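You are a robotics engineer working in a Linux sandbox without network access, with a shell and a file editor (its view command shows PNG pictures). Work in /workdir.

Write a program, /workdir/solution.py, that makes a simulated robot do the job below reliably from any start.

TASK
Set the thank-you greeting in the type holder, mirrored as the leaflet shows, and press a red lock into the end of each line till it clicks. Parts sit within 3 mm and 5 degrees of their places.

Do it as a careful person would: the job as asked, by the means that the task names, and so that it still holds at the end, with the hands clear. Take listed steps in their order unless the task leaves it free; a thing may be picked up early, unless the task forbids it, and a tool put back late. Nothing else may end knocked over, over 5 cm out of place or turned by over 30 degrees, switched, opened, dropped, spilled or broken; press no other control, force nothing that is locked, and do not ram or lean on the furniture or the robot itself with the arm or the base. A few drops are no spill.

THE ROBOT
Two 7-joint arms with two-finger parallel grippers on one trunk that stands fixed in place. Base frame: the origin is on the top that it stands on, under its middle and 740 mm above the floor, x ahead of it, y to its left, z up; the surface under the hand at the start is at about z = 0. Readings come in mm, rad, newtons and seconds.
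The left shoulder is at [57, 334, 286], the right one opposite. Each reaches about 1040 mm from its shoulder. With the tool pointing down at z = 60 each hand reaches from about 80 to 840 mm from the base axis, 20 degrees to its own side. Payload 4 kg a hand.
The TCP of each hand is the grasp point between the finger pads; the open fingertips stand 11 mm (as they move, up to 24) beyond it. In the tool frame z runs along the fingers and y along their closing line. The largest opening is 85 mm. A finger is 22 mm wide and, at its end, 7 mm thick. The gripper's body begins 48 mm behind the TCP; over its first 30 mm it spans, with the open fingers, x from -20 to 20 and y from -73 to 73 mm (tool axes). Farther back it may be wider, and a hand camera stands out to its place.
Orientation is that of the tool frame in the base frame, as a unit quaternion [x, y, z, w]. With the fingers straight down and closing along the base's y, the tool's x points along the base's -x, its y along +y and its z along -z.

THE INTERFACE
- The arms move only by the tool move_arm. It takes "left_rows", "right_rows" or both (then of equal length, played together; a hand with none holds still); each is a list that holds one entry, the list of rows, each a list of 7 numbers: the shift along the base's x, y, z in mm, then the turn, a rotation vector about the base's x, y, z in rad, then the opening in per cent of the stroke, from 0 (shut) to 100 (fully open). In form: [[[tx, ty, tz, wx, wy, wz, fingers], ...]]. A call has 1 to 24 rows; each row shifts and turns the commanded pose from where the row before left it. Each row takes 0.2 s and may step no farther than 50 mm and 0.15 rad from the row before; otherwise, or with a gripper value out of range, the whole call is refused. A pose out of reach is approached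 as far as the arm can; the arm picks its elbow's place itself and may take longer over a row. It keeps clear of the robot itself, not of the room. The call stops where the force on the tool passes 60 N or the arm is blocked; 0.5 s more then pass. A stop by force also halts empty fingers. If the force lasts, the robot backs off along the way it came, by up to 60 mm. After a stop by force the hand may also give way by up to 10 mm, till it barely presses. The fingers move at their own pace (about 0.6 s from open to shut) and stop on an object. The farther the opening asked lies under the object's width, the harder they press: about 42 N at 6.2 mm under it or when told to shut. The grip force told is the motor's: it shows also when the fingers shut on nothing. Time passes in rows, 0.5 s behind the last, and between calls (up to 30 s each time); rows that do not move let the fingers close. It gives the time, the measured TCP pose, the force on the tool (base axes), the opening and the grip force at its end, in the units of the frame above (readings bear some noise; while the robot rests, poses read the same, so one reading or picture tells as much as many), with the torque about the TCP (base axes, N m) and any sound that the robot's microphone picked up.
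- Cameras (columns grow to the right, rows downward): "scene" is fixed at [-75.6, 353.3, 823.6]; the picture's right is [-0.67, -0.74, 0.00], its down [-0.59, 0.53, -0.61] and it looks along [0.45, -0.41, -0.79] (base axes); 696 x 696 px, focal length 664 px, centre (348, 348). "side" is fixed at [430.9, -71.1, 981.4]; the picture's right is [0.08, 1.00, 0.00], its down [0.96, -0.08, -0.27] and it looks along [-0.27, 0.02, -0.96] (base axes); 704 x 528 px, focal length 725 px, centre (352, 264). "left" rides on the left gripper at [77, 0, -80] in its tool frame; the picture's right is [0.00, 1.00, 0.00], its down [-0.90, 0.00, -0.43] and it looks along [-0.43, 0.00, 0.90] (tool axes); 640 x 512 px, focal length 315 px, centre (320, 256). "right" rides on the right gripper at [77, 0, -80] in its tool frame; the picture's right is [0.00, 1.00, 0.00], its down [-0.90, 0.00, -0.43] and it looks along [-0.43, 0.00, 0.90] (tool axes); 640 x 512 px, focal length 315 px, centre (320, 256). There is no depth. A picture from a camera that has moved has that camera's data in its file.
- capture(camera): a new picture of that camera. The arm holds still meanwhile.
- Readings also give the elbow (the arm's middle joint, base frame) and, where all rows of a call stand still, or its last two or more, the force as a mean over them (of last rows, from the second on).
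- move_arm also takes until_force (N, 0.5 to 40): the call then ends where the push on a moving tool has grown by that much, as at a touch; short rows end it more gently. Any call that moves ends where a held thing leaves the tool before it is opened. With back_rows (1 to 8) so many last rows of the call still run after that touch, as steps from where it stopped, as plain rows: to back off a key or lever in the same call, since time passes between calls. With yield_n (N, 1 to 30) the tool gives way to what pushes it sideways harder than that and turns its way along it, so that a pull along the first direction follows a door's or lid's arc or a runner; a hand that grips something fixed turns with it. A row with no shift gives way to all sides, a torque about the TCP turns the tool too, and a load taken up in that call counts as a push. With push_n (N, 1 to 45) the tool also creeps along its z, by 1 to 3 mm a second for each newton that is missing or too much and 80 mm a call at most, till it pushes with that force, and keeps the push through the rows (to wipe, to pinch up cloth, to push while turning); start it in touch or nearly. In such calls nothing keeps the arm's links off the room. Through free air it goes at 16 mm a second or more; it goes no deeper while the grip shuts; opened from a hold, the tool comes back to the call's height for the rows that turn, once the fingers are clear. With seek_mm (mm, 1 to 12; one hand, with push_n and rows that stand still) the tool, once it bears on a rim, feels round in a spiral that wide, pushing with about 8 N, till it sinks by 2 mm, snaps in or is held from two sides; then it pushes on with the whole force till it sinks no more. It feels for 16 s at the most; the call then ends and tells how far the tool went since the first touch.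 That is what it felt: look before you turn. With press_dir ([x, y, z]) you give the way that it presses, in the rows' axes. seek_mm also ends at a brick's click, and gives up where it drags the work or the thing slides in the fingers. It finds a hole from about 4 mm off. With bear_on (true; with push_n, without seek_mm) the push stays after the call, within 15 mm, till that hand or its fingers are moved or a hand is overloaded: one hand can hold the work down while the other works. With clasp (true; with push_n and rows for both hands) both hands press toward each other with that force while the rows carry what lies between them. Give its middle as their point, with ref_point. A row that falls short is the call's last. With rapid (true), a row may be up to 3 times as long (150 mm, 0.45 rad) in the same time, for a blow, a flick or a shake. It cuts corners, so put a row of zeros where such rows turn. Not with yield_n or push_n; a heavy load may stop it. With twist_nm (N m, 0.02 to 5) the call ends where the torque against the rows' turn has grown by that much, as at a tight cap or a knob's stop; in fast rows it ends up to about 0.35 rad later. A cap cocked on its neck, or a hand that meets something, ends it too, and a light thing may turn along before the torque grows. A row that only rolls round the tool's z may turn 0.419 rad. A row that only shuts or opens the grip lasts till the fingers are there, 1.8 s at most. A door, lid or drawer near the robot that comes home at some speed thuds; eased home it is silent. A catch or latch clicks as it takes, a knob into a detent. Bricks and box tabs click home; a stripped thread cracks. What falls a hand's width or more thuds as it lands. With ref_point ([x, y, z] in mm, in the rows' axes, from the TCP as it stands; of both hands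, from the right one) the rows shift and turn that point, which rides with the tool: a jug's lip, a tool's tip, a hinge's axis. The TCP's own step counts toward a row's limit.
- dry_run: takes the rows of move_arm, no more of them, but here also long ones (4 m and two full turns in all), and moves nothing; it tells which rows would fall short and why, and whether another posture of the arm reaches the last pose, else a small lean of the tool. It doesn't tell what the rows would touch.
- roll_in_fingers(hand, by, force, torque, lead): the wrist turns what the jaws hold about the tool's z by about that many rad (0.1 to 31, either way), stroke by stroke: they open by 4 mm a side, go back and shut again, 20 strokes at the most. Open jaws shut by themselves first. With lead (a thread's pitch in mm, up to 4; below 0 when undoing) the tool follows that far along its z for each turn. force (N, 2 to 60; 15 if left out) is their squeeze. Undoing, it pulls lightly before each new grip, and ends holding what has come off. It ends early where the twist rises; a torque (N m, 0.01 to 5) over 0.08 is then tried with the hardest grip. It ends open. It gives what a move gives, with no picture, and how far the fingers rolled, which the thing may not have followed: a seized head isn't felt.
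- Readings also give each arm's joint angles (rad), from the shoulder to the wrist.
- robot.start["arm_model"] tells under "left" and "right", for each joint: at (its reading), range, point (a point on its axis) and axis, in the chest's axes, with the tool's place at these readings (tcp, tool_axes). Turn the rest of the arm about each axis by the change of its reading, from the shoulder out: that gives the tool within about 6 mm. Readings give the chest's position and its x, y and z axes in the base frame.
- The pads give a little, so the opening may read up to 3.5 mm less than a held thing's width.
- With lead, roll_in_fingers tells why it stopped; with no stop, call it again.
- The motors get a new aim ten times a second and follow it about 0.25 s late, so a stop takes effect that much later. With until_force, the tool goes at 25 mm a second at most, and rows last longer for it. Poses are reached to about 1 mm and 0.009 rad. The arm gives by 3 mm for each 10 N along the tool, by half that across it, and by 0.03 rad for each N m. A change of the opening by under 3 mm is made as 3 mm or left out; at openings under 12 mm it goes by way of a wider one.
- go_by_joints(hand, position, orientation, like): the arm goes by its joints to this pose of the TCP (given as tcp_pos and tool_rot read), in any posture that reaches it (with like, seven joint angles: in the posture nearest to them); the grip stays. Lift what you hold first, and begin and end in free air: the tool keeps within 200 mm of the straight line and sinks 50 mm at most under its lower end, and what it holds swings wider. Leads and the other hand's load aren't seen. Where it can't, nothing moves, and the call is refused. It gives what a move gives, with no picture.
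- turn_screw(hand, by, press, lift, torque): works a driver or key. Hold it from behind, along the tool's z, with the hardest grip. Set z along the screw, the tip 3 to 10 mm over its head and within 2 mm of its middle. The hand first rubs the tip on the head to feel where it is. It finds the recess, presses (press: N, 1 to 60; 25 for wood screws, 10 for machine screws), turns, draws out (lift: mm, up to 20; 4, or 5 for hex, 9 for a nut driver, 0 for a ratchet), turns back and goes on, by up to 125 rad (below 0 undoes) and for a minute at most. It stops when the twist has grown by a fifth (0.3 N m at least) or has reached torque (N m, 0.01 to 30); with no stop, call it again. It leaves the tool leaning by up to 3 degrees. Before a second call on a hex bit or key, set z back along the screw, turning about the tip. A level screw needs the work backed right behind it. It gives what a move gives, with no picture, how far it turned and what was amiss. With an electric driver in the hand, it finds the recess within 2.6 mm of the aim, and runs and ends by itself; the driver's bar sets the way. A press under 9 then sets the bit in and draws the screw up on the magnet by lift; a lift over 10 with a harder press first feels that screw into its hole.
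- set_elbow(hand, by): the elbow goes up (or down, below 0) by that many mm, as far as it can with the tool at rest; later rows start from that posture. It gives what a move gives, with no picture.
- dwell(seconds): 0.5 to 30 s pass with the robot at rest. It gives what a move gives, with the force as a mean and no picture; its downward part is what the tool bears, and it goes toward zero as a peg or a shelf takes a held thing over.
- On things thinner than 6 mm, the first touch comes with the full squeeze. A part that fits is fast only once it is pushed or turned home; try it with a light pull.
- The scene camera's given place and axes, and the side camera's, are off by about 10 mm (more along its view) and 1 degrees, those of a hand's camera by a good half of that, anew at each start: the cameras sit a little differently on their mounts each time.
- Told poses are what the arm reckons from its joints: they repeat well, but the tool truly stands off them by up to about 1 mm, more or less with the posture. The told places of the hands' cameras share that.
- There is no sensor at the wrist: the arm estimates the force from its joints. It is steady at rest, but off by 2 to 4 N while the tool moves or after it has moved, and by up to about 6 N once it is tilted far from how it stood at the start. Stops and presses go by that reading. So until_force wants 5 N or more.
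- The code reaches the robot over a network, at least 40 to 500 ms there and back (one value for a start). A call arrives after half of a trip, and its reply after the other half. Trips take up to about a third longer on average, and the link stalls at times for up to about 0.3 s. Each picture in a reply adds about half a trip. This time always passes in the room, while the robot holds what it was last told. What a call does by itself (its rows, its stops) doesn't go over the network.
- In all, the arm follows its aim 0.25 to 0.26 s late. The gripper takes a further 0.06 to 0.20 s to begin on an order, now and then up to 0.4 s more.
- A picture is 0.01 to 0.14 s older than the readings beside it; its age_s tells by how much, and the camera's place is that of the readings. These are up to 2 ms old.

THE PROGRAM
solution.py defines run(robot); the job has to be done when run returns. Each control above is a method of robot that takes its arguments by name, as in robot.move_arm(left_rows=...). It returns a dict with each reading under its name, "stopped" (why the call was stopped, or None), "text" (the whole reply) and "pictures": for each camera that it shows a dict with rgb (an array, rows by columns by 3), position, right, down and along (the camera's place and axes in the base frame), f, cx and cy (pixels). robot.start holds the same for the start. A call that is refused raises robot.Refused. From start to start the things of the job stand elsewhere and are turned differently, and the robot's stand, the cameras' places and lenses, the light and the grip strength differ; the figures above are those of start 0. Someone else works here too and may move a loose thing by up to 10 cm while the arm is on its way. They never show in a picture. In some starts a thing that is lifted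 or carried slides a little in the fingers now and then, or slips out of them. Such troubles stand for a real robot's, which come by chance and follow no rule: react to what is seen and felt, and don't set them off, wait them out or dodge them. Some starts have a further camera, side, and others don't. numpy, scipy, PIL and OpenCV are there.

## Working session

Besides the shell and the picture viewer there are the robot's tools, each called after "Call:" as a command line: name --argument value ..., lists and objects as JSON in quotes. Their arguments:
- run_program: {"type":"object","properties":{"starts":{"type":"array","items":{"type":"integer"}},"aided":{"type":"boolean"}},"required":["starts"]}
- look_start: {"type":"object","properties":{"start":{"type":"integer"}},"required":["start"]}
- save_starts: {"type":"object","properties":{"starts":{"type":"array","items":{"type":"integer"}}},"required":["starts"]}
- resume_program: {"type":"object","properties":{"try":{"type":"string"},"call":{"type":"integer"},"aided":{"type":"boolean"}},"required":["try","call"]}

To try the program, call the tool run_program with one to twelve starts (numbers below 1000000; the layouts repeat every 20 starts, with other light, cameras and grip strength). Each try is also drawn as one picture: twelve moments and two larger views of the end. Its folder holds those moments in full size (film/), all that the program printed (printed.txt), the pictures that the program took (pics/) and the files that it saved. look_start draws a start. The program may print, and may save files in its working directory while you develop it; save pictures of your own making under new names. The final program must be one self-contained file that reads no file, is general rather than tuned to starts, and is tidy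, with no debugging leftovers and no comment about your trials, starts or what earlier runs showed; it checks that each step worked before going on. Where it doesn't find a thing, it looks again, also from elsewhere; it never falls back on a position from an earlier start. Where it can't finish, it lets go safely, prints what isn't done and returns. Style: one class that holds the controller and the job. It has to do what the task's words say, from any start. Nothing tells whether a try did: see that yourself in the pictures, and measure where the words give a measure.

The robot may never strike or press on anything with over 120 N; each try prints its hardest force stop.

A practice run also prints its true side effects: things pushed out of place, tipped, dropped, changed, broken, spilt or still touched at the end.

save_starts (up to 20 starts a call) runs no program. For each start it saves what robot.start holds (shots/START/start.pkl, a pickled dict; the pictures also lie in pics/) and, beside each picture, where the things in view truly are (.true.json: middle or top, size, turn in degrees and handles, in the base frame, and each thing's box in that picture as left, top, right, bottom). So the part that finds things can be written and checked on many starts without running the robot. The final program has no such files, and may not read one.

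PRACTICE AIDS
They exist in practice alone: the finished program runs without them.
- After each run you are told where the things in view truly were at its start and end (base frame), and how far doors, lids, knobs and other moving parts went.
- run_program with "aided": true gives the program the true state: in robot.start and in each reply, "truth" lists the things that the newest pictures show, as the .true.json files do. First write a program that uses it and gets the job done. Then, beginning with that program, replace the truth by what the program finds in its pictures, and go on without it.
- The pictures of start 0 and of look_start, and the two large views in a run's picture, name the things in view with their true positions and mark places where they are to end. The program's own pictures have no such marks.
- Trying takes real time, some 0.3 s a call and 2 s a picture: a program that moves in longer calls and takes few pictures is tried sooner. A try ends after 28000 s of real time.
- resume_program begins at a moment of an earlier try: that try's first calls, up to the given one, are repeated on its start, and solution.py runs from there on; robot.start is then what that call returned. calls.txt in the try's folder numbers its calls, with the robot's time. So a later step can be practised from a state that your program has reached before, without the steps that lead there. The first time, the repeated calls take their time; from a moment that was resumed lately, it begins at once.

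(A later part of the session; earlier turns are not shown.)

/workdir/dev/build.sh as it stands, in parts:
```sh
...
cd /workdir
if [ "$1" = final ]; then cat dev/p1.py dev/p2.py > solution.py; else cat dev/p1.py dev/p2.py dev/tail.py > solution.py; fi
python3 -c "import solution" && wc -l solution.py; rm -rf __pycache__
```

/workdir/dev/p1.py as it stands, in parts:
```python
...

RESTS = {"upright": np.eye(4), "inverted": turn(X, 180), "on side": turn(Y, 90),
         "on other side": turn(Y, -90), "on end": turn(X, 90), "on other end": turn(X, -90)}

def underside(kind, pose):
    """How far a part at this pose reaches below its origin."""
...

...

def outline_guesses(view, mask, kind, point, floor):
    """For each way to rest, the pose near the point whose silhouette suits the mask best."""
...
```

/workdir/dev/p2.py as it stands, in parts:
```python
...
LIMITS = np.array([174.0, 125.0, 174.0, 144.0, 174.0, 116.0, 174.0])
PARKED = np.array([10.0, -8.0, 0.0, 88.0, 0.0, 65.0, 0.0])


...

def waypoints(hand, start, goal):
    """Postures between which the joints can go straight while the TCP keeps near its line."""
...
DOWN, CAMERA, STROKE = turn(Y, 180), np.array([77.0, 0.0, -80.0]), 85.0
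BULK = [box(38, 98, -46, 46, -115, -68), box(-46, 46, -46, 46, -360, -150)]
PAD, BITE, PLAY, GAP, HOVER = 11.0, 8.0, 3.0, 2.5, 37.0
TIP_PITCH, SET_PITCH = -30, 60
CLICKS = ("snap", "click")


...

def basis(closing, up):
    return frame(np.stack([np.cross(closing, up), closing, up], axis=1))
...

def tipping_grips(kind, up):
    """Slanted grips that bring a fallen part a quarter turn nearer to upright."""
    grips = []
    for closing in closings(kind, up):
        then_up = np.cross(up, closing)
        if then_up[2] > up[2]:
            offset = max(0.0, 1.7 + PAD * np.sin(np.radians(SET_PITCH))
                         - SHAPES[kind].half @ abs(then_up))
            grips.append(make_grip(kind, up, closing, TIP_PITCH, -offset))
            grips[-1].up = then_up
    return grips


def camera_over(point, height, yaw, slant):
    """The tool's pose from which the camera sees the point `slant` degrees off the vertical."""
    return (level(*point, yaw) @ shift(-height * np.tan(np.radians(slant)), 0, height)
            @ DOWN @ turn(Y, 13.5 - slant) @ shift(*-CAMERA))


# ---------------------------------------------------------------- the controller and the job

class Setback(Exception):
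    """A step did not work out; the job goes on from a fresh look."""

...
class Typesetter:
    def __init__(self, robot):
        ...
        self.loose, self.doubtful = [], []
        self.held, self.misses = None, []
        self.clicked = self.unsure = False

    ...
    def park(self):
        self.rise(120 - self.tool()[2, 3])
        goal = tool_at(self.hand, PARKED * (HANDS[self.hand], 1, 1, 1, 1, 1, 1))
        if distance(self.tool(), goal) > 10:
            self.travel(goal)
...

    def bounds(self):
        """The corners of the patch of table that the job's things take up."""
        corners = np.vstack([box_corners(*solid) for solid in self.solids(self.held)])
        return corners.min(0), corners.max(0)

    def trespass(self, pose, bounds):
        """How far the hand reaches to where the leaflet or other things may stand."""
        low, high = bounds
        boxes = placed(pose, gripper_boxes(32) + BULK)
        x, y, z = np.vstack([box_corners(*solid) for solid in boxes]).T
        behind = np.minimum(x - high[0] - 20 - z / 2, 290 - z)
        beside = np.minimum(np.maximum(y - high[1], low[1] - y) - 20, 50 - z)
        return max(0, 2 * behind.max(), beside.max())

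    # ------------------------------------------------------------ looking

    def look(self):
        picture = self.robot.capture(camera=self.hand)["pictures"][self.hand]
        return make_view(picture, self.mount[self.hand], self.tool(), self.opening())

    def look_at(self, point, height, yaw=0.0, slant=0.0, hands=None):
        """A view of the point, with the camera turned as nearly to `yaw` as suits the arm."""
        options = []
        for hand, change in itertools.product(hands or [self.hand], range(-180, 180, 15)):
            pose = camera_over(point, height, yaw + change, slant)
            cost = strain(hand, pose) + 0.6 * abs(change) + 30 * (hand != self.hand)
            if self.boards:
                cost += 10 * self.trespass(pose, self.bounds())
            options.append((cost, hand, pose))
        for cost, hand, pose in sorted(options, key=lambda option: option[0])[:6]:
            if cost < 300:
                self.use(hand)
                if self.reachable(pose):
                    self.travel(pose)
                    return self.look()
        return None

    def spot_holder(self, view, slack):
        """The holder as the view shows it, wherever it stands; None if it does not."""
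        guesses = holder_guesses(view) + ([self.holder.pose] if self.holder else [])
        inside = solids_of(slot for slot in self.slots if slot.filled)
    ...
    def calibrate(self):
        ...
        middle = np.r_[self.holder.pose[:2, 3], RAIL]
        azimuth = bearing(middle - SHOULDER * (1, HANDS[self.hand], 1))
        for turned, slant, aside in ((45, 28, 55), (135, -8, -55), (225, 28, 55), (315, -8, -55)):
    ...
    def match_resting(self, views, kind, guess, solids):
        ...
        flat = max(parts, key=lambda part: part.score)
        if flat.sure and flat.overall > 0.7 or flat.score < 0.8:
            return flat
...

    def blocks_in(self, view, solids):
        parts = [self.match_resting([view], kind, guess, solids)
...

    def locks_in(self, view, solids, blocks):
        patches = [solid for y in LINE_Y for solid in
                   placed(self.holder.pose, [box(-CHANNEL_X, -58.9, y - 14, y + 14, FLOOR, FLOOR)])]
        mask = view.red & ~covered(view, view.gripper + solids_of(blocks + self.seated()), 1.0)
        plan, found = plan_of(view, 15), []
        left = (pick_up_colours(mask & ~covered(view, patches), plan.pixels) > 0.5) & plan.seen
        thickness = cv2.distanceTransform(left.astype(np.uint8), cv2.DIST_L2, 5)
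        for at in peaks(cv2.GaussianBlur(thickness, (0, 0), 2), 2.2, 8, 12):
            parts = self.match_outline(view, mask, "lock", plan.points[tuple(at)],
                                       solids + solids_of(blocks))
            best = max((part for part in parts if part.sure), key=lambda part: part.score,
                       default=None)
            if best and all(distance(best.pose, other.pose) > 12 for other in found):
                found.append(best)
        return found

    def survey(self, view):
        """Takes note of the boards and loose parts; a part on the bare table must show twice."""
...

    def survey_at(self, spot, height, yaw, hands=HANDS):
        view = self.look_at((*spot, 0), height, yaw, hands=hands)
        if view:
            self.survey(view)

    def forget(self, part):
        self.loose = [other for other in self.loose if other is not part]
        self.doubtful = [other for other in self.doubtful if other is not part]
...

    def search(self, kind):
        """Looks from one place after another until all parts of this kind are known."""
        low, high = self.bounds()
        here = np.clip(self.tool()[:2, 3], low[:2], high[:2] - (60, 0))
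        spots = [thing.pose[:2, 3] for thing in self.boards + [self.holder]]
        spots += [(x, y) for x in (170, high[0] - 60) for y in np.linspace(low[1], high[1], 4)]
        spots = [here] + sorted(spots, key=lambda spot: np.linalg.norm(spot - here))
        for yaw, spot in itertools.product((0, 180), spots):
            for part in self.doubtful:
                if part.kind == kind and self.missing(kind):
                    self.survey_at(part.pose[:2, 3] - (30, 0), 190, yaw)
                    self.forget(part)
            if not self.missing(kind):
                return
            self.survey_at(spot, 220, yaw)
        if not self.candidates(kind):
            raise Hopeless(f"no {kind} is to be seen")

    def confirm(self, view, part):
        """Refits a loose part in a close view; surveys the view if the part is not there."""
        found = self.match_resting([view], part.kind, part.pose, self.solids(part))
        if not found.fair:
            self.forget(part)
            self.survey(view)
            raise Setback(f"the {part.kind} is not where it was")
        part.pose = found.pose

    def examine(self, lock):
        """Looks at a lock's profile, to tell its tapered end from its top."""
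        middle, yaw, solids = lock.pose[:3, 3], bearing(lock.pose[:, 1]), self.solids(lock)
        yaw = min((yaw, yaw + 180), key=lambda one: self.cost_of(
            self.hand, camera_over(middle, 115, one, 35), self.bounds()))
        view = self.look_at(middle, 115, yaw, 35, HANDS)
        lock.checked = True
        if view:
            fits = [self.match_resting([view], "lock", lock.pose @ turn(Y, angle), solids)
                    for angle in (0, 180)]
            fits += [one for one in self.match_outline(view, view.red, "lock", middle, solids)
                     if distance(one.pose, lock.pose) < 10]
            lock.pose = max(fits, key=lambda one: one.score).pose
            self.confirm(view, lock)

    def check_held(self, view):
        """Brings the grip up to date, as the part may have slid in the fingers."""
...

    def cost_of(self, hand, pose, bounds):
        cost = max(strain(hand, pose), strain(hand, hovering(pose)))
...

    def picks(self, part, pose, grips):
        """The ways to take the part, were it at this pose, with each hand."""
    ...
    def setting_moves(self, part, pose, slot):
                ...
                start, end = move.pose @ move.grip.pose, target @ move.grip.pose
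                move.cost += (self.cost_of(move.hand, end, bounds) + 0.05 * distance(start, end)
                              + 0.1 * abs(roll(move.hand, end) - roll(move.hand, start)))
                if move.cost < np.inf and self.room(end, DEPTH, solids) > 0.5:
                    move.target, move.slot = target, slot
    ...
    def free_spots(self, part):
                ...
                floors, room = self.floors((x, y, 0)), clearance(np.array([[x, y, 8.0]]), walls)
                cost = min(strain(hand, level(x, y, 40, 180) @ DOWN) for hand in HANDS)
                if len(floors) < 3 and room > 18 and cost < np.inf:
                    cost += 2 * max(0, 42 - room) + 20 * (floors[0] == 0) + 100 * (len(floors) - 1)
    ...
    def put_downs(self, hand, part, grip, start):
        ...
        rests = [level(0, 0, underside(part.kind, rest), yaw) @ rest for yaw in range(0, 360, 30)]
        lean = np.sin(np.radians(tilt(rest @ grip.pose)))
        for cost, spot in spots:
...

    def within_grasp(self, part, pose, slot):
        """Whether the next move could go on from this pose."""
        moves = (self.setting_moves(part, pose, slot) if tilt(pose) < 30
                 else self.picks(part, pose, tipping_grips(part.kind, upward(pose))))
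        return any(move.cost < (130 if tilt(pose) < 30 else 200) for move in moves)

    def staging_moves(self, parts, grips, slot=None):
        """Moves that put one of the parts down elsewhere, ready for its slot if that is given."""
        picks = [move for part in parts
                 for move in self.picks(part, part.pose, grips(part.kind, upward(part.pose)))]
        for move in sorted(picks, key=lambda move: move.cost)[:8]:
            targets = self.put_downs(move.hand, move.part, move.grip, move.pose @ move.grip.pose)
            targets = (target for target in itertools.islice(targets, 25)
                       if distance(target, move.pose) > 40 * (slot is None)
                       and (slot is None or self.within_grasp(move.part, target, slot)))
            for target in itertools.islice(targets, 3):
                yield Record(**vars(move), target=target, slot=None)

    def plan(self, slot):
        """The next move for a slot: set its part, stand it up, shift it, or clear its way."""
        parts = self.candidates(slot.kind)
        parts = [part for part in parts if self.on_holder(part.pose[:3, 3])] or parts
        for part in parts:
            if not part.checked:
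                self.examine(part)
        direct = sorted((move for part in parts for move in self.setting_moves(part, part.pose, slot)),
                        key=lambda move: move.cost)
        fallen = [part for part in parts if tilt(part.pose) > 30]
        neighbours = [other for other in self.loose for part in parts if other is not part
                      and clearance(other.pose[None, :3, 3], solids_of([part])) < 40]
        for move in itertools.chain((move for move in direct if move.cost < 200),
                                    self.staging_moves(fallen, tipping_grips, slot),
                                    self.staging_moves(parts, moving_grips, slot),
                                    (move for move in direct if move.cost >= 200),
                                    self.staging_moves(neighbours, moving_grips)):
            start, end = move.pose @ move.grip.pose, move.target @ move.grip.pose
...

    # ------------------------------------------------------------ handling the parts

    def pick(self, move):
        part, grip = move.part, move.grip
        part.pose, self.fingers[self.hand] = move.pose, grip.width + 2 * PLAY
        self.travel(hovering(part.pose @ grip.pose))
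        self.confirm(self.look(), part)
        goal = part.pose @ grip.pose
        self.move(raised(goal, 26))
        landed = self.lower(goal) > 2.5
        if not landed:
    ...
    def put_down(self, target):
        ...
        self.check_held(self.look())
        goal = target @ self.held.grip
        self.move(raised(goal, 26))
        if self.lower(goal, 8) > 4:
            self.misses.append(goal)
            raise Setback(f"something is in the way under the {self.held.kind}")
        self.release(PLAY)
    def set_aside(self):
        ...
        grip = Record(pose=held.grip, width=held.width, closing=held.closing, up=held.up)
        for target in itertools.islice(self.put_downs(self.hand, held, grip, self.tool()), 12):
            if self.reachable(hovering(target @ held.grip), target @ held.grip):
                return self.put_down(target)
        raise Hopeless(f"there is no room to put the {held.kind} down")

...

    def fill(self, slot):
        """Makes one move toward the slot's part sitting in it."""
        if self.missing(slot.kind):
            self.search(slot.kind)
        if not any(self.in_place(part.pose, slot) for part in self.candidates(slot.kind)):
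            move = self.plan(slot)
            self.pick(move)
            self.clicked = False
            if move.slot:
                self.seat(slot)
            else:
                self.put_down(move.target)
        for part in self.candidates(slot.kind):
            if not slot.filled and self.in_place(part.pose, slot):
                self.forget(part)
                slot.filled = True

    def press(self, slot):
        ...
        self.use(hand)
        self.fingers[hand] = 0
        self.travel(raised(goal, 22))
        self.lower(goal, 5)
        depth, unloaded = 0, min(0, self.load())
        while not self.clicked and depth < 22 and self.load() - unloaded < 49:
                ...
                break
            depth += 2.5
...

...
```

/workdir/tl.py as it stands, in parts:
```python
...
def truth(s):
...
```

View /workdir/pics/x.png

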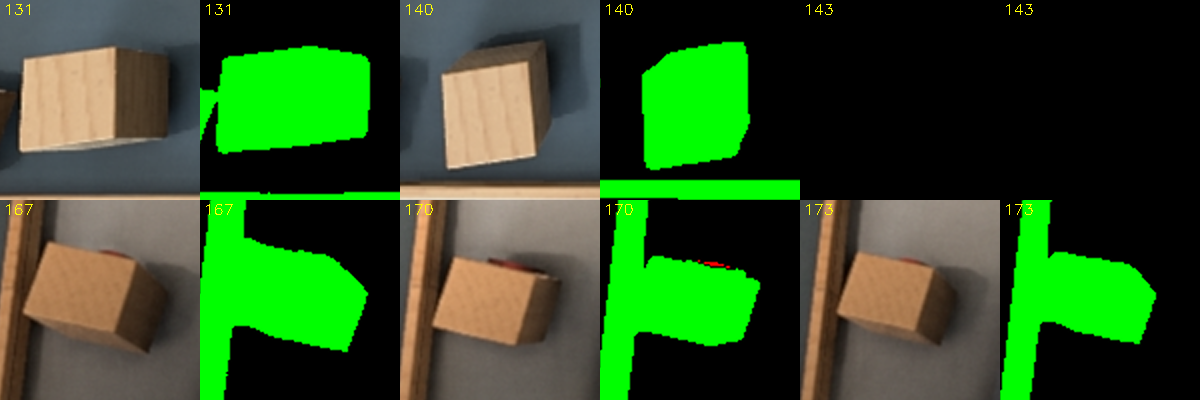

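```bash
cd /workdir && python3 - <<'E'
s=open('dev/p1.py').read()
i=s.index('RESTS = {"upright"'); j=s.index('def underside')
s=s[:i]+'''# ---------------------------------------------------------------- parts that lie any way up

RESTS = [np.eye(4), turn(X, 180), turn(Y, 90), turn(Y, -90), turn(X, 90), turn(X, -90)]
LEANS = [np.eye(4)] + [turn(axis, angle) for axis in (X, Y) for angle in (-30, -15, 15, 30, 45)]
QUARTER_TURNS = [rest @ turn(Z, angle) for rest in RESTS for angle in (0, 90, 180, 270)]


'''+s[j:]
i=s.index('def outline_guesses')
s=s[:i]+'''def leaning(pose):
    return np.linalg.norm(rotation_between(pose, flattened(pose)))


def blots(view, mask, kind):
    """The middles of the mask's patches that are about as large as such a part."""
    plan, disc = plan_of(view, 18), cv2.getStructuringElement(cv2.MORPH_ELLIPSE, (7, 7))
    patches = ((pick_up_colours(mask, plan.pixels) > 0.75) & plan.seen).astype(np.uint8)
    patches = cv2.morphologyEx(cv2.morphologyEx(patches, cv2.MORPH_CLOSE, disc),
                               cv2.MORPH_OPEN, disc)
    _, _, sizes, middles = cv2.connectedComponentsWithStats(patches)
    return [plan.points[round(row), round(column)]
            for (column, row), area in zip(middles, sizes[:, cv2.CC_STAT_AREA])
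            if 0.25 < area / (WIDTH[kind] * DEPTH) < 4]


def outline_sights(view, mask, kind, point, attitudes, play):
    """For each attitude, how well its silhouette suits the mask within `play` of the point,
    and in which direction from the camera it does so best."""
    shape, middle = SHAPES[kind], project(view, point)
    size = view.focal / np.linalg.norm(point - view.camera[:3, 3])
    extent = 1.4 * size * np.linalg.norm(shape.half)
    zoom = min(1.0, 45 / extent)
    radius, play = int(zoom * extent) + 4, int(zoom * size * play) + 2
    steps = np.arange(-radius - play, radius + play + 1) / zoom
    patch = pick_up_colours(mask, middle + np.stack(np.meshgrid(steps, steps), axis=-1))
    scores, pixels = [], []
    for attitude in attitudes:
        corners = project(view, point + apply(attitude, shape.corners))
        hull = cv2.convexHull(np.float32((corners - middle) * zoom + radius))
        inside = np.zeros((2 * radius + 1,) * 2, np.float32)
        cv2.fillConvexPoly(inside, np.round(hull * 8).astype(np.int32), 1.0, shift=3)
        ring = cv2.dilate(inside, np.ones((7, 7), np.uint8)) - inside
        _, score, _, at = cv2.minMaxLoc(cv2.matchTemplate(
            patch, inside / inside.sum() - ring / ring.sum(), cv2.TM_CCORR))
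        scores.append(score)
        pixels.append(middle + np.subtract(at, play) / zoom)
    sights = np.c_[(np.array(pixels) - view.centre) / view.focal, np.ones(len(pixels))]
    return np.array(scores), unit(sights @ view.camera[:3, :3].T)


def flat_guesses(view, mask, kind, point, floor):
    """Poses, flat on the floor near the point, whose silhouettes suit the mask."""
    guesses = []
    for rest in RESTS:
        attitudes = [turn(Z, yaw) @ rest for yaw in range(0, 180, 10)]
        z = floor + underside(kind, rest)
        scores, sights = outline_sights(view, mask, kind, slide_to_height(view, point, z),
                                        attitudes, 12)
        best = scores.argmax()
        origin = slide_to_height(view, view.camera[:3, 3] + sights[best], z)
        guesses += [(scores[best], level(*origin, yaw) @ attitudes[best]) for yaw in (0, 180)]
    least = max(0.5, max(score for score, _ in guesses) - 0.12)
    return [pose for score, pose in guesses if score > least]


def free_guesses(views, masks, kind, point):
    """Poses near the point, flat or leaning, whose silhouettes suit all the views' masks."""
    attitudes = [turn(Z, yaw) @ lean @ rest for rest in RESTS[::2] for lean in LEANS
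                 for yaw in range(0, 180, 4 if kind == "border" else 10)]
    scores, sights = map(np.array, zip(*(outline_sights(view, mask, kind, point, attitudes, 24)
                                         for view, mask in zip(views, masks))))
    eyes, guesses = np.array([view.camera[:3, 3] for view in views]), []
    for best in np.argsort(-scores.sum(0))[:3]:
        across = np.eye(3) - sights[:, best, :, None] * sights[:, best, None, :]
        pull = np.einsum("nij,nj->i", across, eyes - point)
        origin = point + np.linalg.solve(across.sum(0) + 0.01 * np.eye(3), pull)
        guesses += [shift(*origin) @ attitudes[best] @ turned for turned in QUARTER_TURNS]
    return guesses
'''
open('dev/p1.py','w').write(s)

s=open('dev/p2.py').read()
def rep(a,b):
    global s
    assert s.count(a)==1,(s.count(a),a)
    s=s.replace(a,b)
def between(a,b,new):
    global s
    assert s.count(a)==1,(s.count(a),a)
    i=s.index(a); j=s.index(b,i)
    s=s[:i]+new+s[j:]
rep('''PARKED = np.array([10.0, -8.0, 0.0, 88.0, 0.0, 65.0, 0.0])
''','''PARKED = {hand: np.array([10.0 * side, -8, 0, 88, 0, 65, 0]) for hand, side in HANDS.items()}
ARM_RADIUS, POLE_RADIUS, COLUMN_RADIUS = 46.0, 20.0, 66.0
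''')
rep('''def waypoints(''','''def effort(start, goal):
    return 0.1 * abs(goal - start).max()


def waypoints(''')
rep('''box(-46, 46, -46, 46, -360, -150)]''','''box(-42, 42, -42, 42, -360, -150)]''')
rep('''def basis(closing, up):''','''def cramped(hand, pose, opening):
    """Whether the arm would come too near the robot's pole or the columns under its shoulders."""
    points = apply(pose, hand_points(opening))[:, :2]
    arm = np.linspace(SHOULDERS[hand], apply(pose, -WRIST * Z), 30)[:, :2]
    gaps = [np.linalg.norm(points - shoulder[:2], axis=1).min() - COLUMN_RADIUS
            for shoulder in SHOULDERS.values()]
    gaps += [np.linalg.norm(points, axis=1).min() - POLE_RADIUS, points[:, 0].min() + 10,
             np.linalg.norm(arm, axis=1).min() - POLE_RADIUS - ARM_RADIUS]
    return min(gaps) < 0


def basis(closing, up):''')
between('def tipping_grips','# ---------------------------------------------------------------- the controller','''def tipping_grips(kind, up):
    """Slanted grips that bring a fallen part a quarter turn nearer to upright.

    The border is too long to be held by its ends, so its way leads over standing on one.
    """
    grips = []
    for closing in closings(kind, up):
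        then_up = np.cross(up, closing)
        if then_up[2] > up[2] or kind == "border" and then_up[0]:
            half = SHAPES[kind].half @ abs(then_up)
            offset = max(0.0, half - 15, 1.7 + PAD * np.sin(np.radians(SET_PITCH)) - half)
            grips.append(make_grip(kind, up, closing, TIP_PITCH, -offset))
            grips[-1].up = then_up
    return grips


def camera_over(point, height, yaw, slant, pitch):
    """The tool's pose from which the camera sees the point `slant` degrees off the vertical."""
    return (level(*point, yaw) @ shift(-height * np.tan(np.radians(slant)), 0, height)
            @ DOWN @ turn(Y, pitch) @ shift(*-CAMERA))


''')
rep('''        self.held, self.misses = None, []
''','''        self.held, self.misses, self.trouble_spots = None, [], []
''')
rep('''        goal = tool_at(self.hand, PARKED * (HANDS[self.hand], 1, 1, 1, 1, 1, 1))
''','''        goal = tool_at(self.hand, PARKED[self.hand])
''')
between('    def bounds(self):','    def spot_holder','''    def bounds(self):
        """The corners of the space that the job's things take up."""
        if not self.holder:
            return np.array([AREA[0], AREA[2], 0]), np.array([AREA[1], AREA[3], 0])
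        corners = np.vstack([box_corners(*solid) for solid in self.solids(self.held)])
        return corners.min(0), corners.max(0)

    def trespass(self, pose, bounds):
        """How far the hand reaches to where the leaflet, other things or walls may stand."""
        low, high = bounds
        x, y, z = apply(pose, hand_points(32)).T
        behind = np.minimum(x - high[0] - 20 - z / 2, 290 - z)
        beside = np.minimum(np.maximum(y - high[1], low[1] - y) - 20, 50 - z)
        walls = np.maximum(x - AREA[1] - 60, abs(y) - AREA[3] - 30)
        return max(0, 2 * behind.max(), beside.max(), 2 * walls.max())

    def cost_of(self, hand, pose, bounds, opening=32):
        """How ill a pose suits a hand; infinite if it cannot go there."""
        cost = max(strain(posture_for(hand, one)) for one in (pose, hovering(pose)))
        if cost == np.inf or cramped(hand, pose, opening):
            return np.inf
        misses = sum(alike(pose, miss, 5, 8) for miss in self.misses)
        return cost + 3 * self.trespass(pose, bounds) + 150 * misses

    # ------------------------------------------------------------ looking

    def look(self):
        picture = self.robot.capture(camera=self.hand)["pictures"][self.hand]
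        return make_view(picture, self.mount[self.hand], self.tool(), self.opening())

    def look_at(self, point, height, yaw=0.0, slant=0.0, hands=None, pitches=None):
        """A view of the point, with the camera turned as nearly to `yaw` as suits the arm."""
        bounds, options = self.bounds(), []
        height = max(height, bounds[1][2] - point[2] + 115)
        for hand, change, pitch in itertools.product(hands or [self.hand], range(-180, 180, 15),
                                                     pitches or [13.5 - slant]):
            pose = camera_over(point, height, yaw + change, slant, pitch)
            options.append((self.cost_of(hand, pose, bounds, STROKE) + 0.6 * abs(change)
                            + 0.5 * abs(pitch) + 50 * (hand != self.hand), hand, pose))
        cost, hand, pose = min(options, key=lambda option: option[0])
        if cost > 250:
            return None
        self.use(hand)
        if not self.held:
            self.set_fingers(STROKE)
        self.travel(pose)
        return self.look()

''')
rep('azimuth = bearing(middle - SHOULDER * (1, HANDS[self.hand], 1))','azimuth = bearing(middle - SHOULDERS[self.hand])')
between('        if flat.sure and flat.overall > 0.7 or flat.score < 0.8:','    def blocks_in','''        if flat.sure and flat.overall > 0.7 or flat.score < 0.8 and leaning(guess) < 4:
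            return flat
        parts = [self.match(views, kind, pose, solids, LOOSELY) for pose in (flat.pose, guess)]
        parts = [part for part in parts if part.score > flat.score + 0.12
                 and part.pose[2, 3] - underside(kind, part.pose) > floors[0] - 2]
        return max(parts, key=lambda part: part.score, default=flat)

    def colour_of(self, view, kind, parts):
        """Where the view has this kind's colour: 1, or 1/2 where it may be something else's."""
        if kind == "lock":
            patches = [box(-CHANNEL_X, -58.9, y - 14, y + 14, FLOOR, FLOOR) for y in LINE_Y]
            mask, known = view.red, placed(self.holder.pose, patches)
        else:
            rims = SHAPES["board"].solids[:4]
            mask = view.wood | view.red & (kind == "heart")
            known = [rim for board in self.boards for rim in placed(board.pose, rims)]
        known += view.gripper + solids_of(parts + self.seated())
        return np.float32(mask * (1 - 0.5 * covered(view, known, 1.0)))

''')
between('    def locks_in','    def survey(','''    def locks_in(self, view, solids, blocks):
        mask, plan, found = self.colour_of(view, "lock", blocks), plan_of(view, 15), []
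        red = (pick_up_colours(mask, plan.pixels) > 0.75) & plan.seen
        thickness = cv2.distanceTransform(red.astype(np.uint8), cv2.DIST_L2, 5)
        for at in peaks(cv2.GaussianBlur(thickness, (0, 0), 2), 2.2, 8, 12):
            point = plan.points[tuple(at)]
            parts = [self.match_resting([view], "lock", guess, solids + solids_of(blocks))
                     for guess in flat_guesses(view, mask, "lock", point, self.floors(point)[0])]
            best = max((part for part in parts if part.sure), key=lambda part: part.score,
                       default=None)
            if best and all(distance(best.pose, other.pose) > 12 for other in found):
                found.append(best)
        return found

''')
between('    def survey_at','    def forget','''    def survey_at(self, spot, height, yaw, hands=HANDS):
        view = self.look_at((*spot, 0), height, yaw, hands=hands)
        if view:
            self.survey(view)
        return view

''')
between('    def search(self','    def check_held','''    def search(self, kind):
        """Looks from one place after another until all parts of this kind are known."""
        low, high = self.bounds()
        spots = [thing.pose[:2, 3] for thing in self.boards + [self.holder]]
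        grid = [(x, y) for x in (170, high[0] - 60) for y in np.linspace(low[1], high[1], 4)]
        near = np.clip((self.trouble_spots or spots)[-1], low[:2], high[:2] - (60, 0))
        spots = [near] + sorted(spots + grid, key=lambda spot: np.linalg.norm(spot - near))
        examined = []
        for yaw, spot in itertools.product((180, 0), spots):
            view = self.survey_at(spot, 220, yaw)
            for part in self.doubtful:
                if part.kind == kind and self.missing(kind):
                    self.survey_at(part.pose[:2, 3] - (30, 0), 190, yaw)
                    self.forget(part)
            points = blots(view, self.colour_of(view, kind, self.loose), kind) if view else []
            for point in sorted(points, key=lambda point: np.linalg.norm(point[:2] - near)):
                if (self.missing(kind) and (low - 80 < point).all()
                        and (point < high + (10, 80, 80)).all()
                        and sum(np.linalg.norm(point - old) < 25 for old in examined) < 1 + (yaw == 0)):
                    examined.append(point)
                    self.examine(kind, point)
            if not self.missing(kind):
                return
        if not self.candidates(kind):
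            raise Hopeless(f"no {kind} is to be seen")

    def examine(self, kind, point):
        """Looks at the point from three sides, and notes how a part of this kind lies there."""
        hand = min(HANDS, key=lambda hand: 50 * (hand != self.hand)
                   + strain(posture_for(hand, level(*point, 180) @ shift(z=50) @ DOWN)))
        roll = 120 if self.posture()[6] < 0 else -120
        yaws = bearing(point - SHOULDERS[hand]) + 180 + np.array([roll, 0, -roll])
        self.use(hand)
        views = [self.look_at(point, 135, yaw, 38, HANDS, (0, -25)) for yaw in yaws]
        views = [view for view in views if view]
        self.loose = [part for part in self.loose
                      if part.kind != kind or distance(part.pose, shift(*point)) > 12]
        if not views:
            return
        solids = self.solids()
        masks = [self.colour_of(view, kind, self.loose) for view in views]
        best = max((self.match(views, kind, guess, solids, LOOSELY)
                    for guess in free_guesses(views, masks, kind, point)),
                   key=lambda part: part.score)
        part = self.match_resting(views, kind, best.pose, solids)
        if part.fair and clearance(part.pose[None, :3, 3], solids) > 4:
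            part.checked = True
            self.loose.append(part)
        else:
            for view in views:
                self.survey(view)

    def confirm(self, view, part):
        """Refits a loose part in a close view; surveys the view if the part is not there."""
        angles = (0, 90, 180, 270) if part.kind != "lock" and tilt(part.pose) > 60 else (0,)
        found = max((self.match_resting([view], part.kind, part.pose @ turn(Z, angle),
                                        self.solids(part)) for angle in angles),
                    key=lambda one: one.score + 0.1 * alike(one.pose, part.pose, 20, 20))
        if not found.fair:
            self.forget(part)
            self.survey(view)
            raise Setback(f"the {part.kind} is not where it was")
        part.pose = found.pose

''')
between('    def cost_of(self, hand, pose, bounds):','    def picks','')
between('                move.cost += (self.cost_of','                if move.cost < np.inf and self.room(end','''                move.cost += (self.cost_of(move.hand, end, bounds) + 0.05 * distance(start, end)
                              + effort(posture_for(move.hand, start), posture_for(move.hand, end)))
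''')
rep('''                cost = min(strain(hand, level(x, y, 40, 180) @ DOWN) for hand in HANDS)
''','''                cost = min(strain(posture_for(hand, level(x, y, 40, 180) @ DOWN)) for hand in HANDS)
''')
between('        lean = np.sin(np.radians(tilt(rest','    def within_grasp','''        posture = posture_for(hand, start)
        for (cost, spot), rest in itertools.product(spots, rests):
            target = shift(*spot) @ rest
            then = posture_for(hand, target @ grip.pose)
            cost += strain(then) + effort(posture, then) + 0.15 * distance(start, target)
            if cost < 250:
                options.append((cost, strain(then), target))
        for _, cost, target in sorted(options, key=lambda option: option[0]):
            end = target @ grip.pose
            if (self.cost_of(hand, end, bounds) < cost + 40
                    and clearance(apply(target, SHAPES[part.kind].points), walls) > 5
                    and self.room(end, grip.width + 2 * PLAY, solids) > 1.0):
                yield target

''')
between('    def within_grasp','    # ------------------------------------------------------------ handling','''    def within_grasp(self, part, pose, slot):
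        """Whether the next move could go on from this pose."""
        moves = (self.setting_moves(part, pose, slot) if tilt(pose) < 30
                 else self.picks(part, pose, tipping_grips(part.kind, upward(pose))))
        return any(move.cost < (130 if tilt(pose) < 30 else 170) for move in moves)

    def staging_moves(self, parts, grips, slot=None):
        """Moves that put one of the parts down elsewhere, ready for its slot if that is given."""
        picks = [move for part in parts
                 for move in self.picks(part, part.pose, grips(part.kind, upward(part.pose)))]
        for move in sorted(picks, key=lambda move: move.cost)[:6]:
            targets = self.put_downs(move.hand, move.part, move.grip, move.pose @ move.grip.pose)
            for target in itertools.islice(targets, 80 if move.cost < DEAREST else 0):
                if (self.within_grasp(move.part, target, slot) and not alike(target, move.pose, 20, 20)
                        if slot else distance(target, move.pose) > 60):
                    yield Record(**vars(move), target=target, slot=None)

    def plan(self, slot):
        """The next move for a slot: set its part, stand it up, shift it, or clear its way."""
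        parts = self.candidates(slot.kind)
        parts = [part for part in parts if self.on_holder(part.pose[:3, 3])] or parts
        direct = [move for part in parts for move in self.setting_moves(part, part.pose, slot)]
        direct.sort(key=lambda move: move.cost)
        fallen = [part for part in parts if tilt(part.pose) > 30]
        neighbours = [other for other in self.loose for part in parts if other is not part
                      and clearance(other.pose[None, :3, 3], solids_of([part])) < 40]
        for move in itertools.chain((move for move in direct if move.cost < 200),
                                    self.staging_moves(fallen, tipping_grips, slot),
                                    self.staging_moves(parts, moving_grips, slot),
                                    self.staging_moves(neighbours, moving_grips),
                                    (move for move in direct if move.cost < DEAREST)):
            return move
        raise Hopeless(f"there is no way to take the {slot.kind}")

''')
rep('''        part.pose, self.fingers[self.hand] = move.pose, grip.width + 2 * PLAY
        self.travel(hovering(part.pose @ grip.pose))
        self.confirm(self.look(), part)
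        goal = part.pose @ grip.pose
        self.move(raised(goal, 26))
''','''        part.pose = move.pose
        self.use(move.hand)
        self.travel(hovering(part.pose @ grip.pose))
        self.confirm(self.look(), part)
        if not alike(part.pose, move.pose, 10, 15):
            raise Setback(f"the {part.kind} lies otherwise than it seemed")
        goal = part.pose @ grip.pose
        self.set_fingers(grip.width + 2 * PLAY)
        self.move(raised(goal, 26))
''')
rep('''        goal = target @ self.held.grip
        self.move(raised(goal, 26))
        if self.lower(goal, 8) > 4:
            self.misses.append(goal)
''','''        goal = target @ self.held.grip
        self.misses.append(goal)
        self.move(raised(goal, 26))
        if self.lower(goal, 8) > 4:
''')
between('        for target in itertools.islice(self.put_downs(self.hand, held','        raise Hopeless(f"there is no room','''        for target in self.put_downs(self.hand, held, grip, self.tool()):
            return self.put_down(target)
''')
between('    def fill(self','        for part in self.candidates(slot.kind):\n            if not slot.filled','''    def fill(self, slot):
        """Makes one move toward the slot's part sitting in it."""
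        for part in self.candidates(slot.kind):
            if not part.checked:
                self.examine(part.kind, part.pose[:3, 3])
        if self.missing(slot.kind):
            self.search(slot.kind)
        parts = self.candidates(slot.kind)
        if all(part.checked and not self.in_place(part.pose, slot) for part in parts):
            move = self.plan(slot)
            self.pick(move)
            self.clicked = False
            if move.slot:
                self.seat(slot)
            else:
                self.put_down(move.target)
''')
rep('''        self.fingers[hand] = 0
        self.travel(raised(goal, 22))
''','''        self.travel(hovering(goal))
        self.set_fingers(0)
        self.move(raised(goal, 12))
''')
rep('''            if not self.play([np.eye(4)] + [shift(z=-2.5)] * 2):''','''            if not self.play([(0, 0, -2.5, 0, 0, 0), np.zeros(6)]):''')
rep('''        self.play([np.eye(4), shift(z=depth + 5)])''','''        self.play([(0, 0, depth + 5, 0, 0, 0)])''')
rep('''                self.unsure = True
                self.rise(85''','''                self.unsure = True
                self.trouble_spots.append(self.tool()[:2, 3])
                self.rise(85''')
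rep('''CLICKS = ("snap", "click")
''','''LOOSELY, DEAREST = (4, 4, 4, 10, 10, 6), 400
CLICKS = ("snap", "click")
''')
open('dev/p2.py','w').write(s)
E
grep -n "roll(\|reachable\|arm_line\|SHOULDER \|match_outline" dev/p2.py; sed -n '/def settle/,/def use/p' dev/p2.py; python3 -c "
import sys; sys.path.insert(0,'.')
from tl import truth
for t in truth(4): print(t)" | cut -c1-260 | head -20
```

```text
    def settle(self, goal, within=0.5, angle=0.35):
        for attempt in range(4):
            tool = self.tool()
            if distance(tool, goal) < within and np.linalg.norm(rotation_between(tool, goal)) < angle:
                return True
            if attempt == 3 or distance(tool, goal) > 30:
                return False
            self.move(goal)

    def lower(self, goal, beyond=0.0, force=8):
        """Goes down to the goal or a touch, and tells how far above the goal that was."""
        self.move(raised(goal, -beyond), 4.5, until_force=force)
        return self.tool()[2, 3] - goal[2, 3]

    def rise(self, by=HOVER):
        if by > 1:
            self.move(raised(self.tool(), by))

    def set_fingers(self, opening):
        if opening != self.fingers[self.hand]:
            self.fingers[self.hand] = opening
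            self.play([np.zeros(6)])

    def park(self):
        self.rise(120 - self.tool()[2, 3])
        goal = tool_at(self.hand, PARKED[self.hand])
        if distance(self.tool(), goal) > 10:
            self.travel(goal)

    def use(self, hand):
{'name': 'type holder', 'centre': [174.0, -86.0, 7.0], 'size': [165.0, 126.0, 13.0], 'yaw': 9.0, 'tilt': 0, 'foot_top_z': [0.0, 13.0], 'box': [316, 235, 420, 319]}
{'name': 'letter t block', 'centre': [244.0, 244.0, 18.0], 'size': [24.0, 26.0, 23.0], 'yaw': 171.0, 'tilt': 0, 'foot_top_z': [6.0, 29.0], 'box': [319, 465, 337, 484]}
{'name': 'letter h block', 'centre': [231.0, -263.0, 18.0], 'size': [26.0, 26.0, 23.0], 'yaw': -177.0, 'tilt': 0, 'foot_top_z': [6.0, 29.0], 'box': [326, 175, 342, 194]}
{'name': 'letter a block', 'centre': [236.0, -325.0, 18.0], 'size': [28.0, 26.0, 23.0], 'yaw': -30.0, 'tilt': 0, 'foot_top_z': [6.0, 29.0], 'box': [321, 144, 341, 166]}
{'name': 'letter n block', 'centre': [228.0, 77.0, 18.0], 'size': [26.0, 26.0, 23.0], 'yaw': -87.0, 'tilt': 0, 'foot_top_z': [6.0, 29.0], 'box': [329, 359, 346, 377]}
{'name': 'letter k block', 'centre': [287.0, 222.0, 18.0], 'size': [25.0, 26.0, 23.0], 'yaw': -90.0, 'tilt': 0, 'foot_top_z': [6.0, 29.0], 'box': [292, 452, 310, 469]}
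{'name': 'heart type block', 'centre': [287.0, 98.0, 18.0], 'size': [24.0, 26.0, 23.0], 'yaw': -90.0, 'tilt': 0, 'foot_top_z': [6.0, 29.0], 'box': [293, 373, 310, 390]}
{'name': 'letter y block', 'centre': [287.0, -218.0, 18.0], 'size': [27.0, 26.0, 23.0], 'yaw': -90.0, 'tilt': 0, 'foot_top_z': [6.0, 29.0], 'box': [296, 198, 311, 216]}
{'name': 'letter o block', 'centre': [287.0, 160.0, 18.0], 'size': [28.0, 26.0, 23.0], 'yaw': -90.0, 'tilt': 0, 'foot_top_z': [6.0, 29.0], 'box': [293, 410, 310, 429]}
{'name': 'letter u block', 'centre': [235.0, 160.0, 18.0], 'size': [26.0, 26.0, 23.0], 'yaw': -90.0, 'tilt': 0, 'foot_top_z': [6.0, 29.0], 'box': [325, 410, 342, 428]}
{'name': 'heart type block', 'centre': [290.0, -264.0, 18.0], 'size': [24.0, 26.0, 23.0], 'yaw': 77.0, 'tilt': 0, 'foot_top_z': [6.0, 29.0], 'box': [293, 175, 311, 194]}
{'name': 'wavy border stamp', 'centre': [183.0, -280.0, 18.0], 'size': [129.0, 26.0, 23.0], 'yaw': -90.0, 'tilt': 0, 'foot_top_z': [6.0, 29.0], 'box': [352, 143, 368, 210]}
{'name': 'line lock', 'centre': [182.0, 201.0, 13.0], 'size': [14.0, 26.0, 20.0], 'yaw': -52.0, 'tilt': 90, 'foot_top_z': [6.0, 20.0], 'box': [357, 435, 377, 456]}
{'name': 'line lock', 'centre': [183.0, 160.0, 16.0], 'size': [14.0, 26.0, 20.0], 'yaw': -90.0, 'tilt': 0, 'foot_top_z': [6.0, 26.0], 'box': [357, 414, 374, 424]}
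{'name': 'line lock', 'centre': [183.0, 98.0, 16.0], 'size': [14.0, 26.0, 20.0], 'yaw': -90.0, 'tilt': 0, 'foot_top_z': [6.0, 26.0], 'box': [357, 375, 373, 385]}
{'name': 'type holder leaflet', 'centre': [480.0, 41.0, 133.0], 'size': [420.0, 193.0, 265.0], 'yaw': -85.0, 'tilt': 0, 'foot_top_z': [0.0, 265.0], 'box': [86, 172, 252, 489]}
```

```bash
cd /workdir && python3 - <<'E'
s=open('dev/p2.py').read()
def rep(a,b):
    global s
    assert s.count(a)==1,(s.count(a),a)
    s=s.replace(a,b)
def between(a,b,new):
    global s
    assert s.count(a)==1,(s.count(a),a)
    i=s.index(a); j=s.index(b,i)
    s=s[:i]+new+s[j:]
between('    def settle(','    def lower(','''    def settle(self, goal):
        for _ in range(3):
            tool = self.tool()
            if distance(tool, goal) > 0.5 or np.linalg.norm(rotation_between(tool, goal)) > 0.35:
                self.move(goal)

''')
rep('def rise(self, by=HOVER):','def rise_to(self, z):')
rep('''        if by > 1:
            self.move(raised(self.tool(), by))''','''        if self.tool()[2, 3] < z - 1:
            self.move(raised(self.tool(), z - self.tool()[2, 3]))''')
rep('self.rise(120 - self.tool()[2, 3])','self.rise_to(120)')
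rep('self.rise(85 - self.tool()[2, 3])','self.rise_to(85)')
rep('self.rise(380 - self.tool()[2, 3])','self.rise_to(380)')
rep('''        self.use(move.hand)
        self.travel(hovering(part.pose @ grip.pose))''','''        self.use(move.hand)
        self.set_fingers(grip.width + 2 * PLAY)
        self.travel(hovering(part.pose @ grip.pose))''')
rep('''        self.set_fingers(grip.width + 2 * PLAY)
        self.move(raised(goal, 26))
''','''        self.move(raised(goal, 26))
''')
rep('''        for part in self.candidates(slot.kind):
            if not part.checked:
                self.examine(part.kind, part.pose[:3, 3])
        if self.missing(slot.kind):
            self.search(slot.kind)
        parts = self.candidates(slot.kind)
        if all(part.checked and not self.in_place(part.pose, slot) for part in parts):
''','''        if self.missing(slot.kind):
            self.search(slot.kind)
        for part in self.candidates(slot.kind):
            if not part.checked:
                self.examine(part.kind, part.pose[:3, 3])
        parts = self.candidates(slot.kind)
        if parts and not any(self.in_place(part.pose, slot) for part in parts):
''')
rep('''        self.travel(hovering(goal))
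        self.set_fingers(0)
        self.move(raised(goal, 12))
''','''        self.set_fingers(0)
        self.travel(raised(goal, 22))
''')
open('dev/p2.py','w').write(s)
E
cat > dev/plansim.py <<'E'
import sys,os; sys.path[:0]=['/workdir/dev','/workdir']; os.chdir('/workdir')
from vw import *
from tl import truth
def kind_of(n):
    return 'lock' if 'lock' in n.split() else 'border' if 'border' in n else 'heart' if 'heart' in n else n.split()[1].upper() if n.startswith('letter') else None
def world(s,rng):
    T=truth(s); h=[t for t in T if t['name']=='type holder'][0]
    t=setter((*h['centre'][:2],0,h['yaw'])); groups={True:[],False:[]}
    for p in T:
        k=kind_of(p['name'])
        if not k: continue
        rest=np.eye(4) if p['tilt']<30 else turn(Y,rng.choice([-90,90])) if p['foot_top_z'][1]-p['foot_top_z'][0]<22 else turn(X,rng.choice([-90,90]))
        pose=level(*p['centre'][:2],p['foot_top_z'][0]+underside(k,rest),p['yaw'])@rest
        t.loose.append(Record(kind=k,pose=pose,checked=True))
        if p['foot_top_z'][0]>3: groups[p['centre'][1]>h['centre'][1]].append((t.loose[-1],p['yaw']))
    for g in groups.values():
        ys=[y for _,y in g if abs(y+90)<25]; yaw=max(set(ys),key=ys.count) if ys else -90
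        pts=apply(turn(Z,-yaw),np.vstack([apply(p.pose,SHAPES[p.kind].corners) for p,_ in g])); c=apply(turn(Z,yaw),(pts.min(0)+pts.max(0))/2)
        t.boards.append(Record(kind='board',pose=level(c[0],c[1],0,yaw)))
    return t,[x for x in T if 'leaflet' in x['name']]
def simulate(t,verbose=False):
    out=[]
    for slot in t.slots:
        for n in range(8):
            try: m=t.plan(slot)
            except Hopeless as e: out.append('HOPELESS %s %s'%(slot.kind,[P(p.pose) for p in t.candidates(slot.kind)])); return out
            t.hand=m.hand; t.forget(m.part)
            out.append('%s%s%s%s'%(m.part.kind,m.hand[0],'' if m.slot else '*',' %d/%d'%(m.cost,m.grip.pitch) if m.cost>90 or m.grip.pitch else '')+(P(m.pose)+P(m.target) if verbose else ''))
            if m.slot: slot.filled=True; break
            t.loose.append(Record(kind=m.part.kind,pose=m.target,checked=True)); t.misses.append(m.target@m.grip.pose)
        else: out.append('LOOP'); return out
        if slot.kind=='lock':
            top=t.in_holder(slot).pose@shift(-5.5,0,LOCK_HEIGHT/2+fingertip(0))
            c=min(t.cost_of(h,top@turn(Z,a)@DOWN,t.bounds(),0) for h in HANDS for a in(0,180))
            if c>30: out.append('PRESS %.0f'%c)
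    return out
if __name__=='__main__':
  for s in range(20):
    t0=time.time(); t,_=world(s,np.random.default_rng(s)); print(s,', '.join(simulate(t)),'%.0fs'%(time.time()-t0))
E
python3 dev/plansim.py
```

```text
0 Tl, Hl, Al, Nl 96/-24, Kl, heartl, Yl, Ol, Ul, heartl, borderl, lockl, lockr, lockr*, lockr* 99/-30, lockr 1s
1 Tr, Hl, Al, Nr, Kr, heartr, Yr, Or, Ur, heartr, borderl, lockr* 129/-30, lockr, lockl* 303/-30, lockl, lockr*, lockr* 99/-30, lockr 1s
2 Tl, Hl, Al, Nl, Kr, heartr, Yl, Ol, Ul, heartl, borderl, lockl* 99/-30, lockl, lockl*, lockl* 99/-30, lockl, lockr*, lockr* 99/-30, lockr 2s
3 Tl*, Tl, Hl, Al, Nl, Kl, heartl, Yl, Ol, Ul, heartr 98/-12, borderl 124/24, lockl, lockl, lockl* 99/-30, lockl 1s
4 Tl 57/-12, Hl, Al, Nl, Kl, heartl, Yl, Ol, Ul, heartl, borderl, lockl, lockl 61/-12, lockl* 99/-30, lockl 1s
5 Tl, Hl, Ar, Nr, Kr, heartr, Yr, Or, Ur, heartl, borderl, lockl* 99/-30, lockl, lockl*, lockr* 129/-30, lockr, lockr*, lockr* 141/-30, lockr 2s
6 Tr, Hl, Al, Nl, Kl, heartl, Yl, Ol, Ul, heartl, borderl, lockl, lockr, lockr* 142/-30, lockr 1s
7 Tl 57/-12, Hl, Al 62/12, Nl, Kl, heartl, Yl, Ol, Ul, heartl, borderl, lockl, lockl, lockr* 129/-30, lockr 1s
8 Tr, Hl, Al, Nr, Kr, heartr, Yr, Or, Ur, heartr, borderl, lockr, lockr, lockr*, lockr* 99/-30, lockr 1s
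9 Tr, Hl, Al, Nl, Kl, heartl, Yl, Ol, Ul, heartl, borderl, lockl* 99/-30, lockl, lockl*, lockr* 129/-30, lockr, lockr*, lockr* 99/-30, lockr 1s
10 Tl, Hl, Al, Nl, Kl, heartl, Yl, Ol, Ul, heartl, borderl, lockl* 99/-30, lockl, lockl* 99/-30, lockl, lockl*, lockr* 129/-30, lockr 2s
11 Tr, Hr, Al, Nl, Kr, heartr, Yl, Ol, Ur, heartr, borderl, lockr, lockr* 99/-30, lockr, lockr*, lockr* 99/-30, lockr 1s
12 Tr, Hl, Al, Nl, Kl, heartl, Yl, Ol, Ur, heartl, borderl, lockl, lockr, lockr* 99/-30, lockr 1s
13 Tr*, Tr, Hl, Al, Nl, Kl, heartl, Yl, Ol, Ul, heartl, borderl, lockl, lockr* 148/-30, lockr, lockr*, lockl* 148/-30, lockl 2s
14 Tl, Hl, Al, Nr, Kr, heartr, Yr, Or, Ur, heartr, borderl, lockl, lockl* 99/-30, lockl, lockr* 129/-30, lockr 1s
15 Tr*, Tr, Hr 93/-24, Al, Nl, Kr, heartr, Yr, Or, Ur, heartl, borderl, lockr, lockr, lockr*, lockr* 99/-30, lockr 1s
16 Tr, Hr, Ar, Nr, Kr, heartr, Yr, Or, Ur, heartr, borderr, lockr, lockr, lockr*, lockr* 127/-30, lockr 1s
17 Tr, Hl, Al, Nl, Kl, heartl, Yl, Ol, Ul, heartl, borderl, lockr, lockr, lockl* 129/-30, lockl 1s
18 Tr, Hl, Al, Nl, Kl, heartl, Yl, Ol, Ur, heartr, borderl, lockl, lockr, lockr 1s
19 Tr, Hl, Al, Nr, Kr, heartr, Yr, Or, Ur, heartr, borderl, lockr, lockr, lockr*, lockr* 99/-30, lockr 1s
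```

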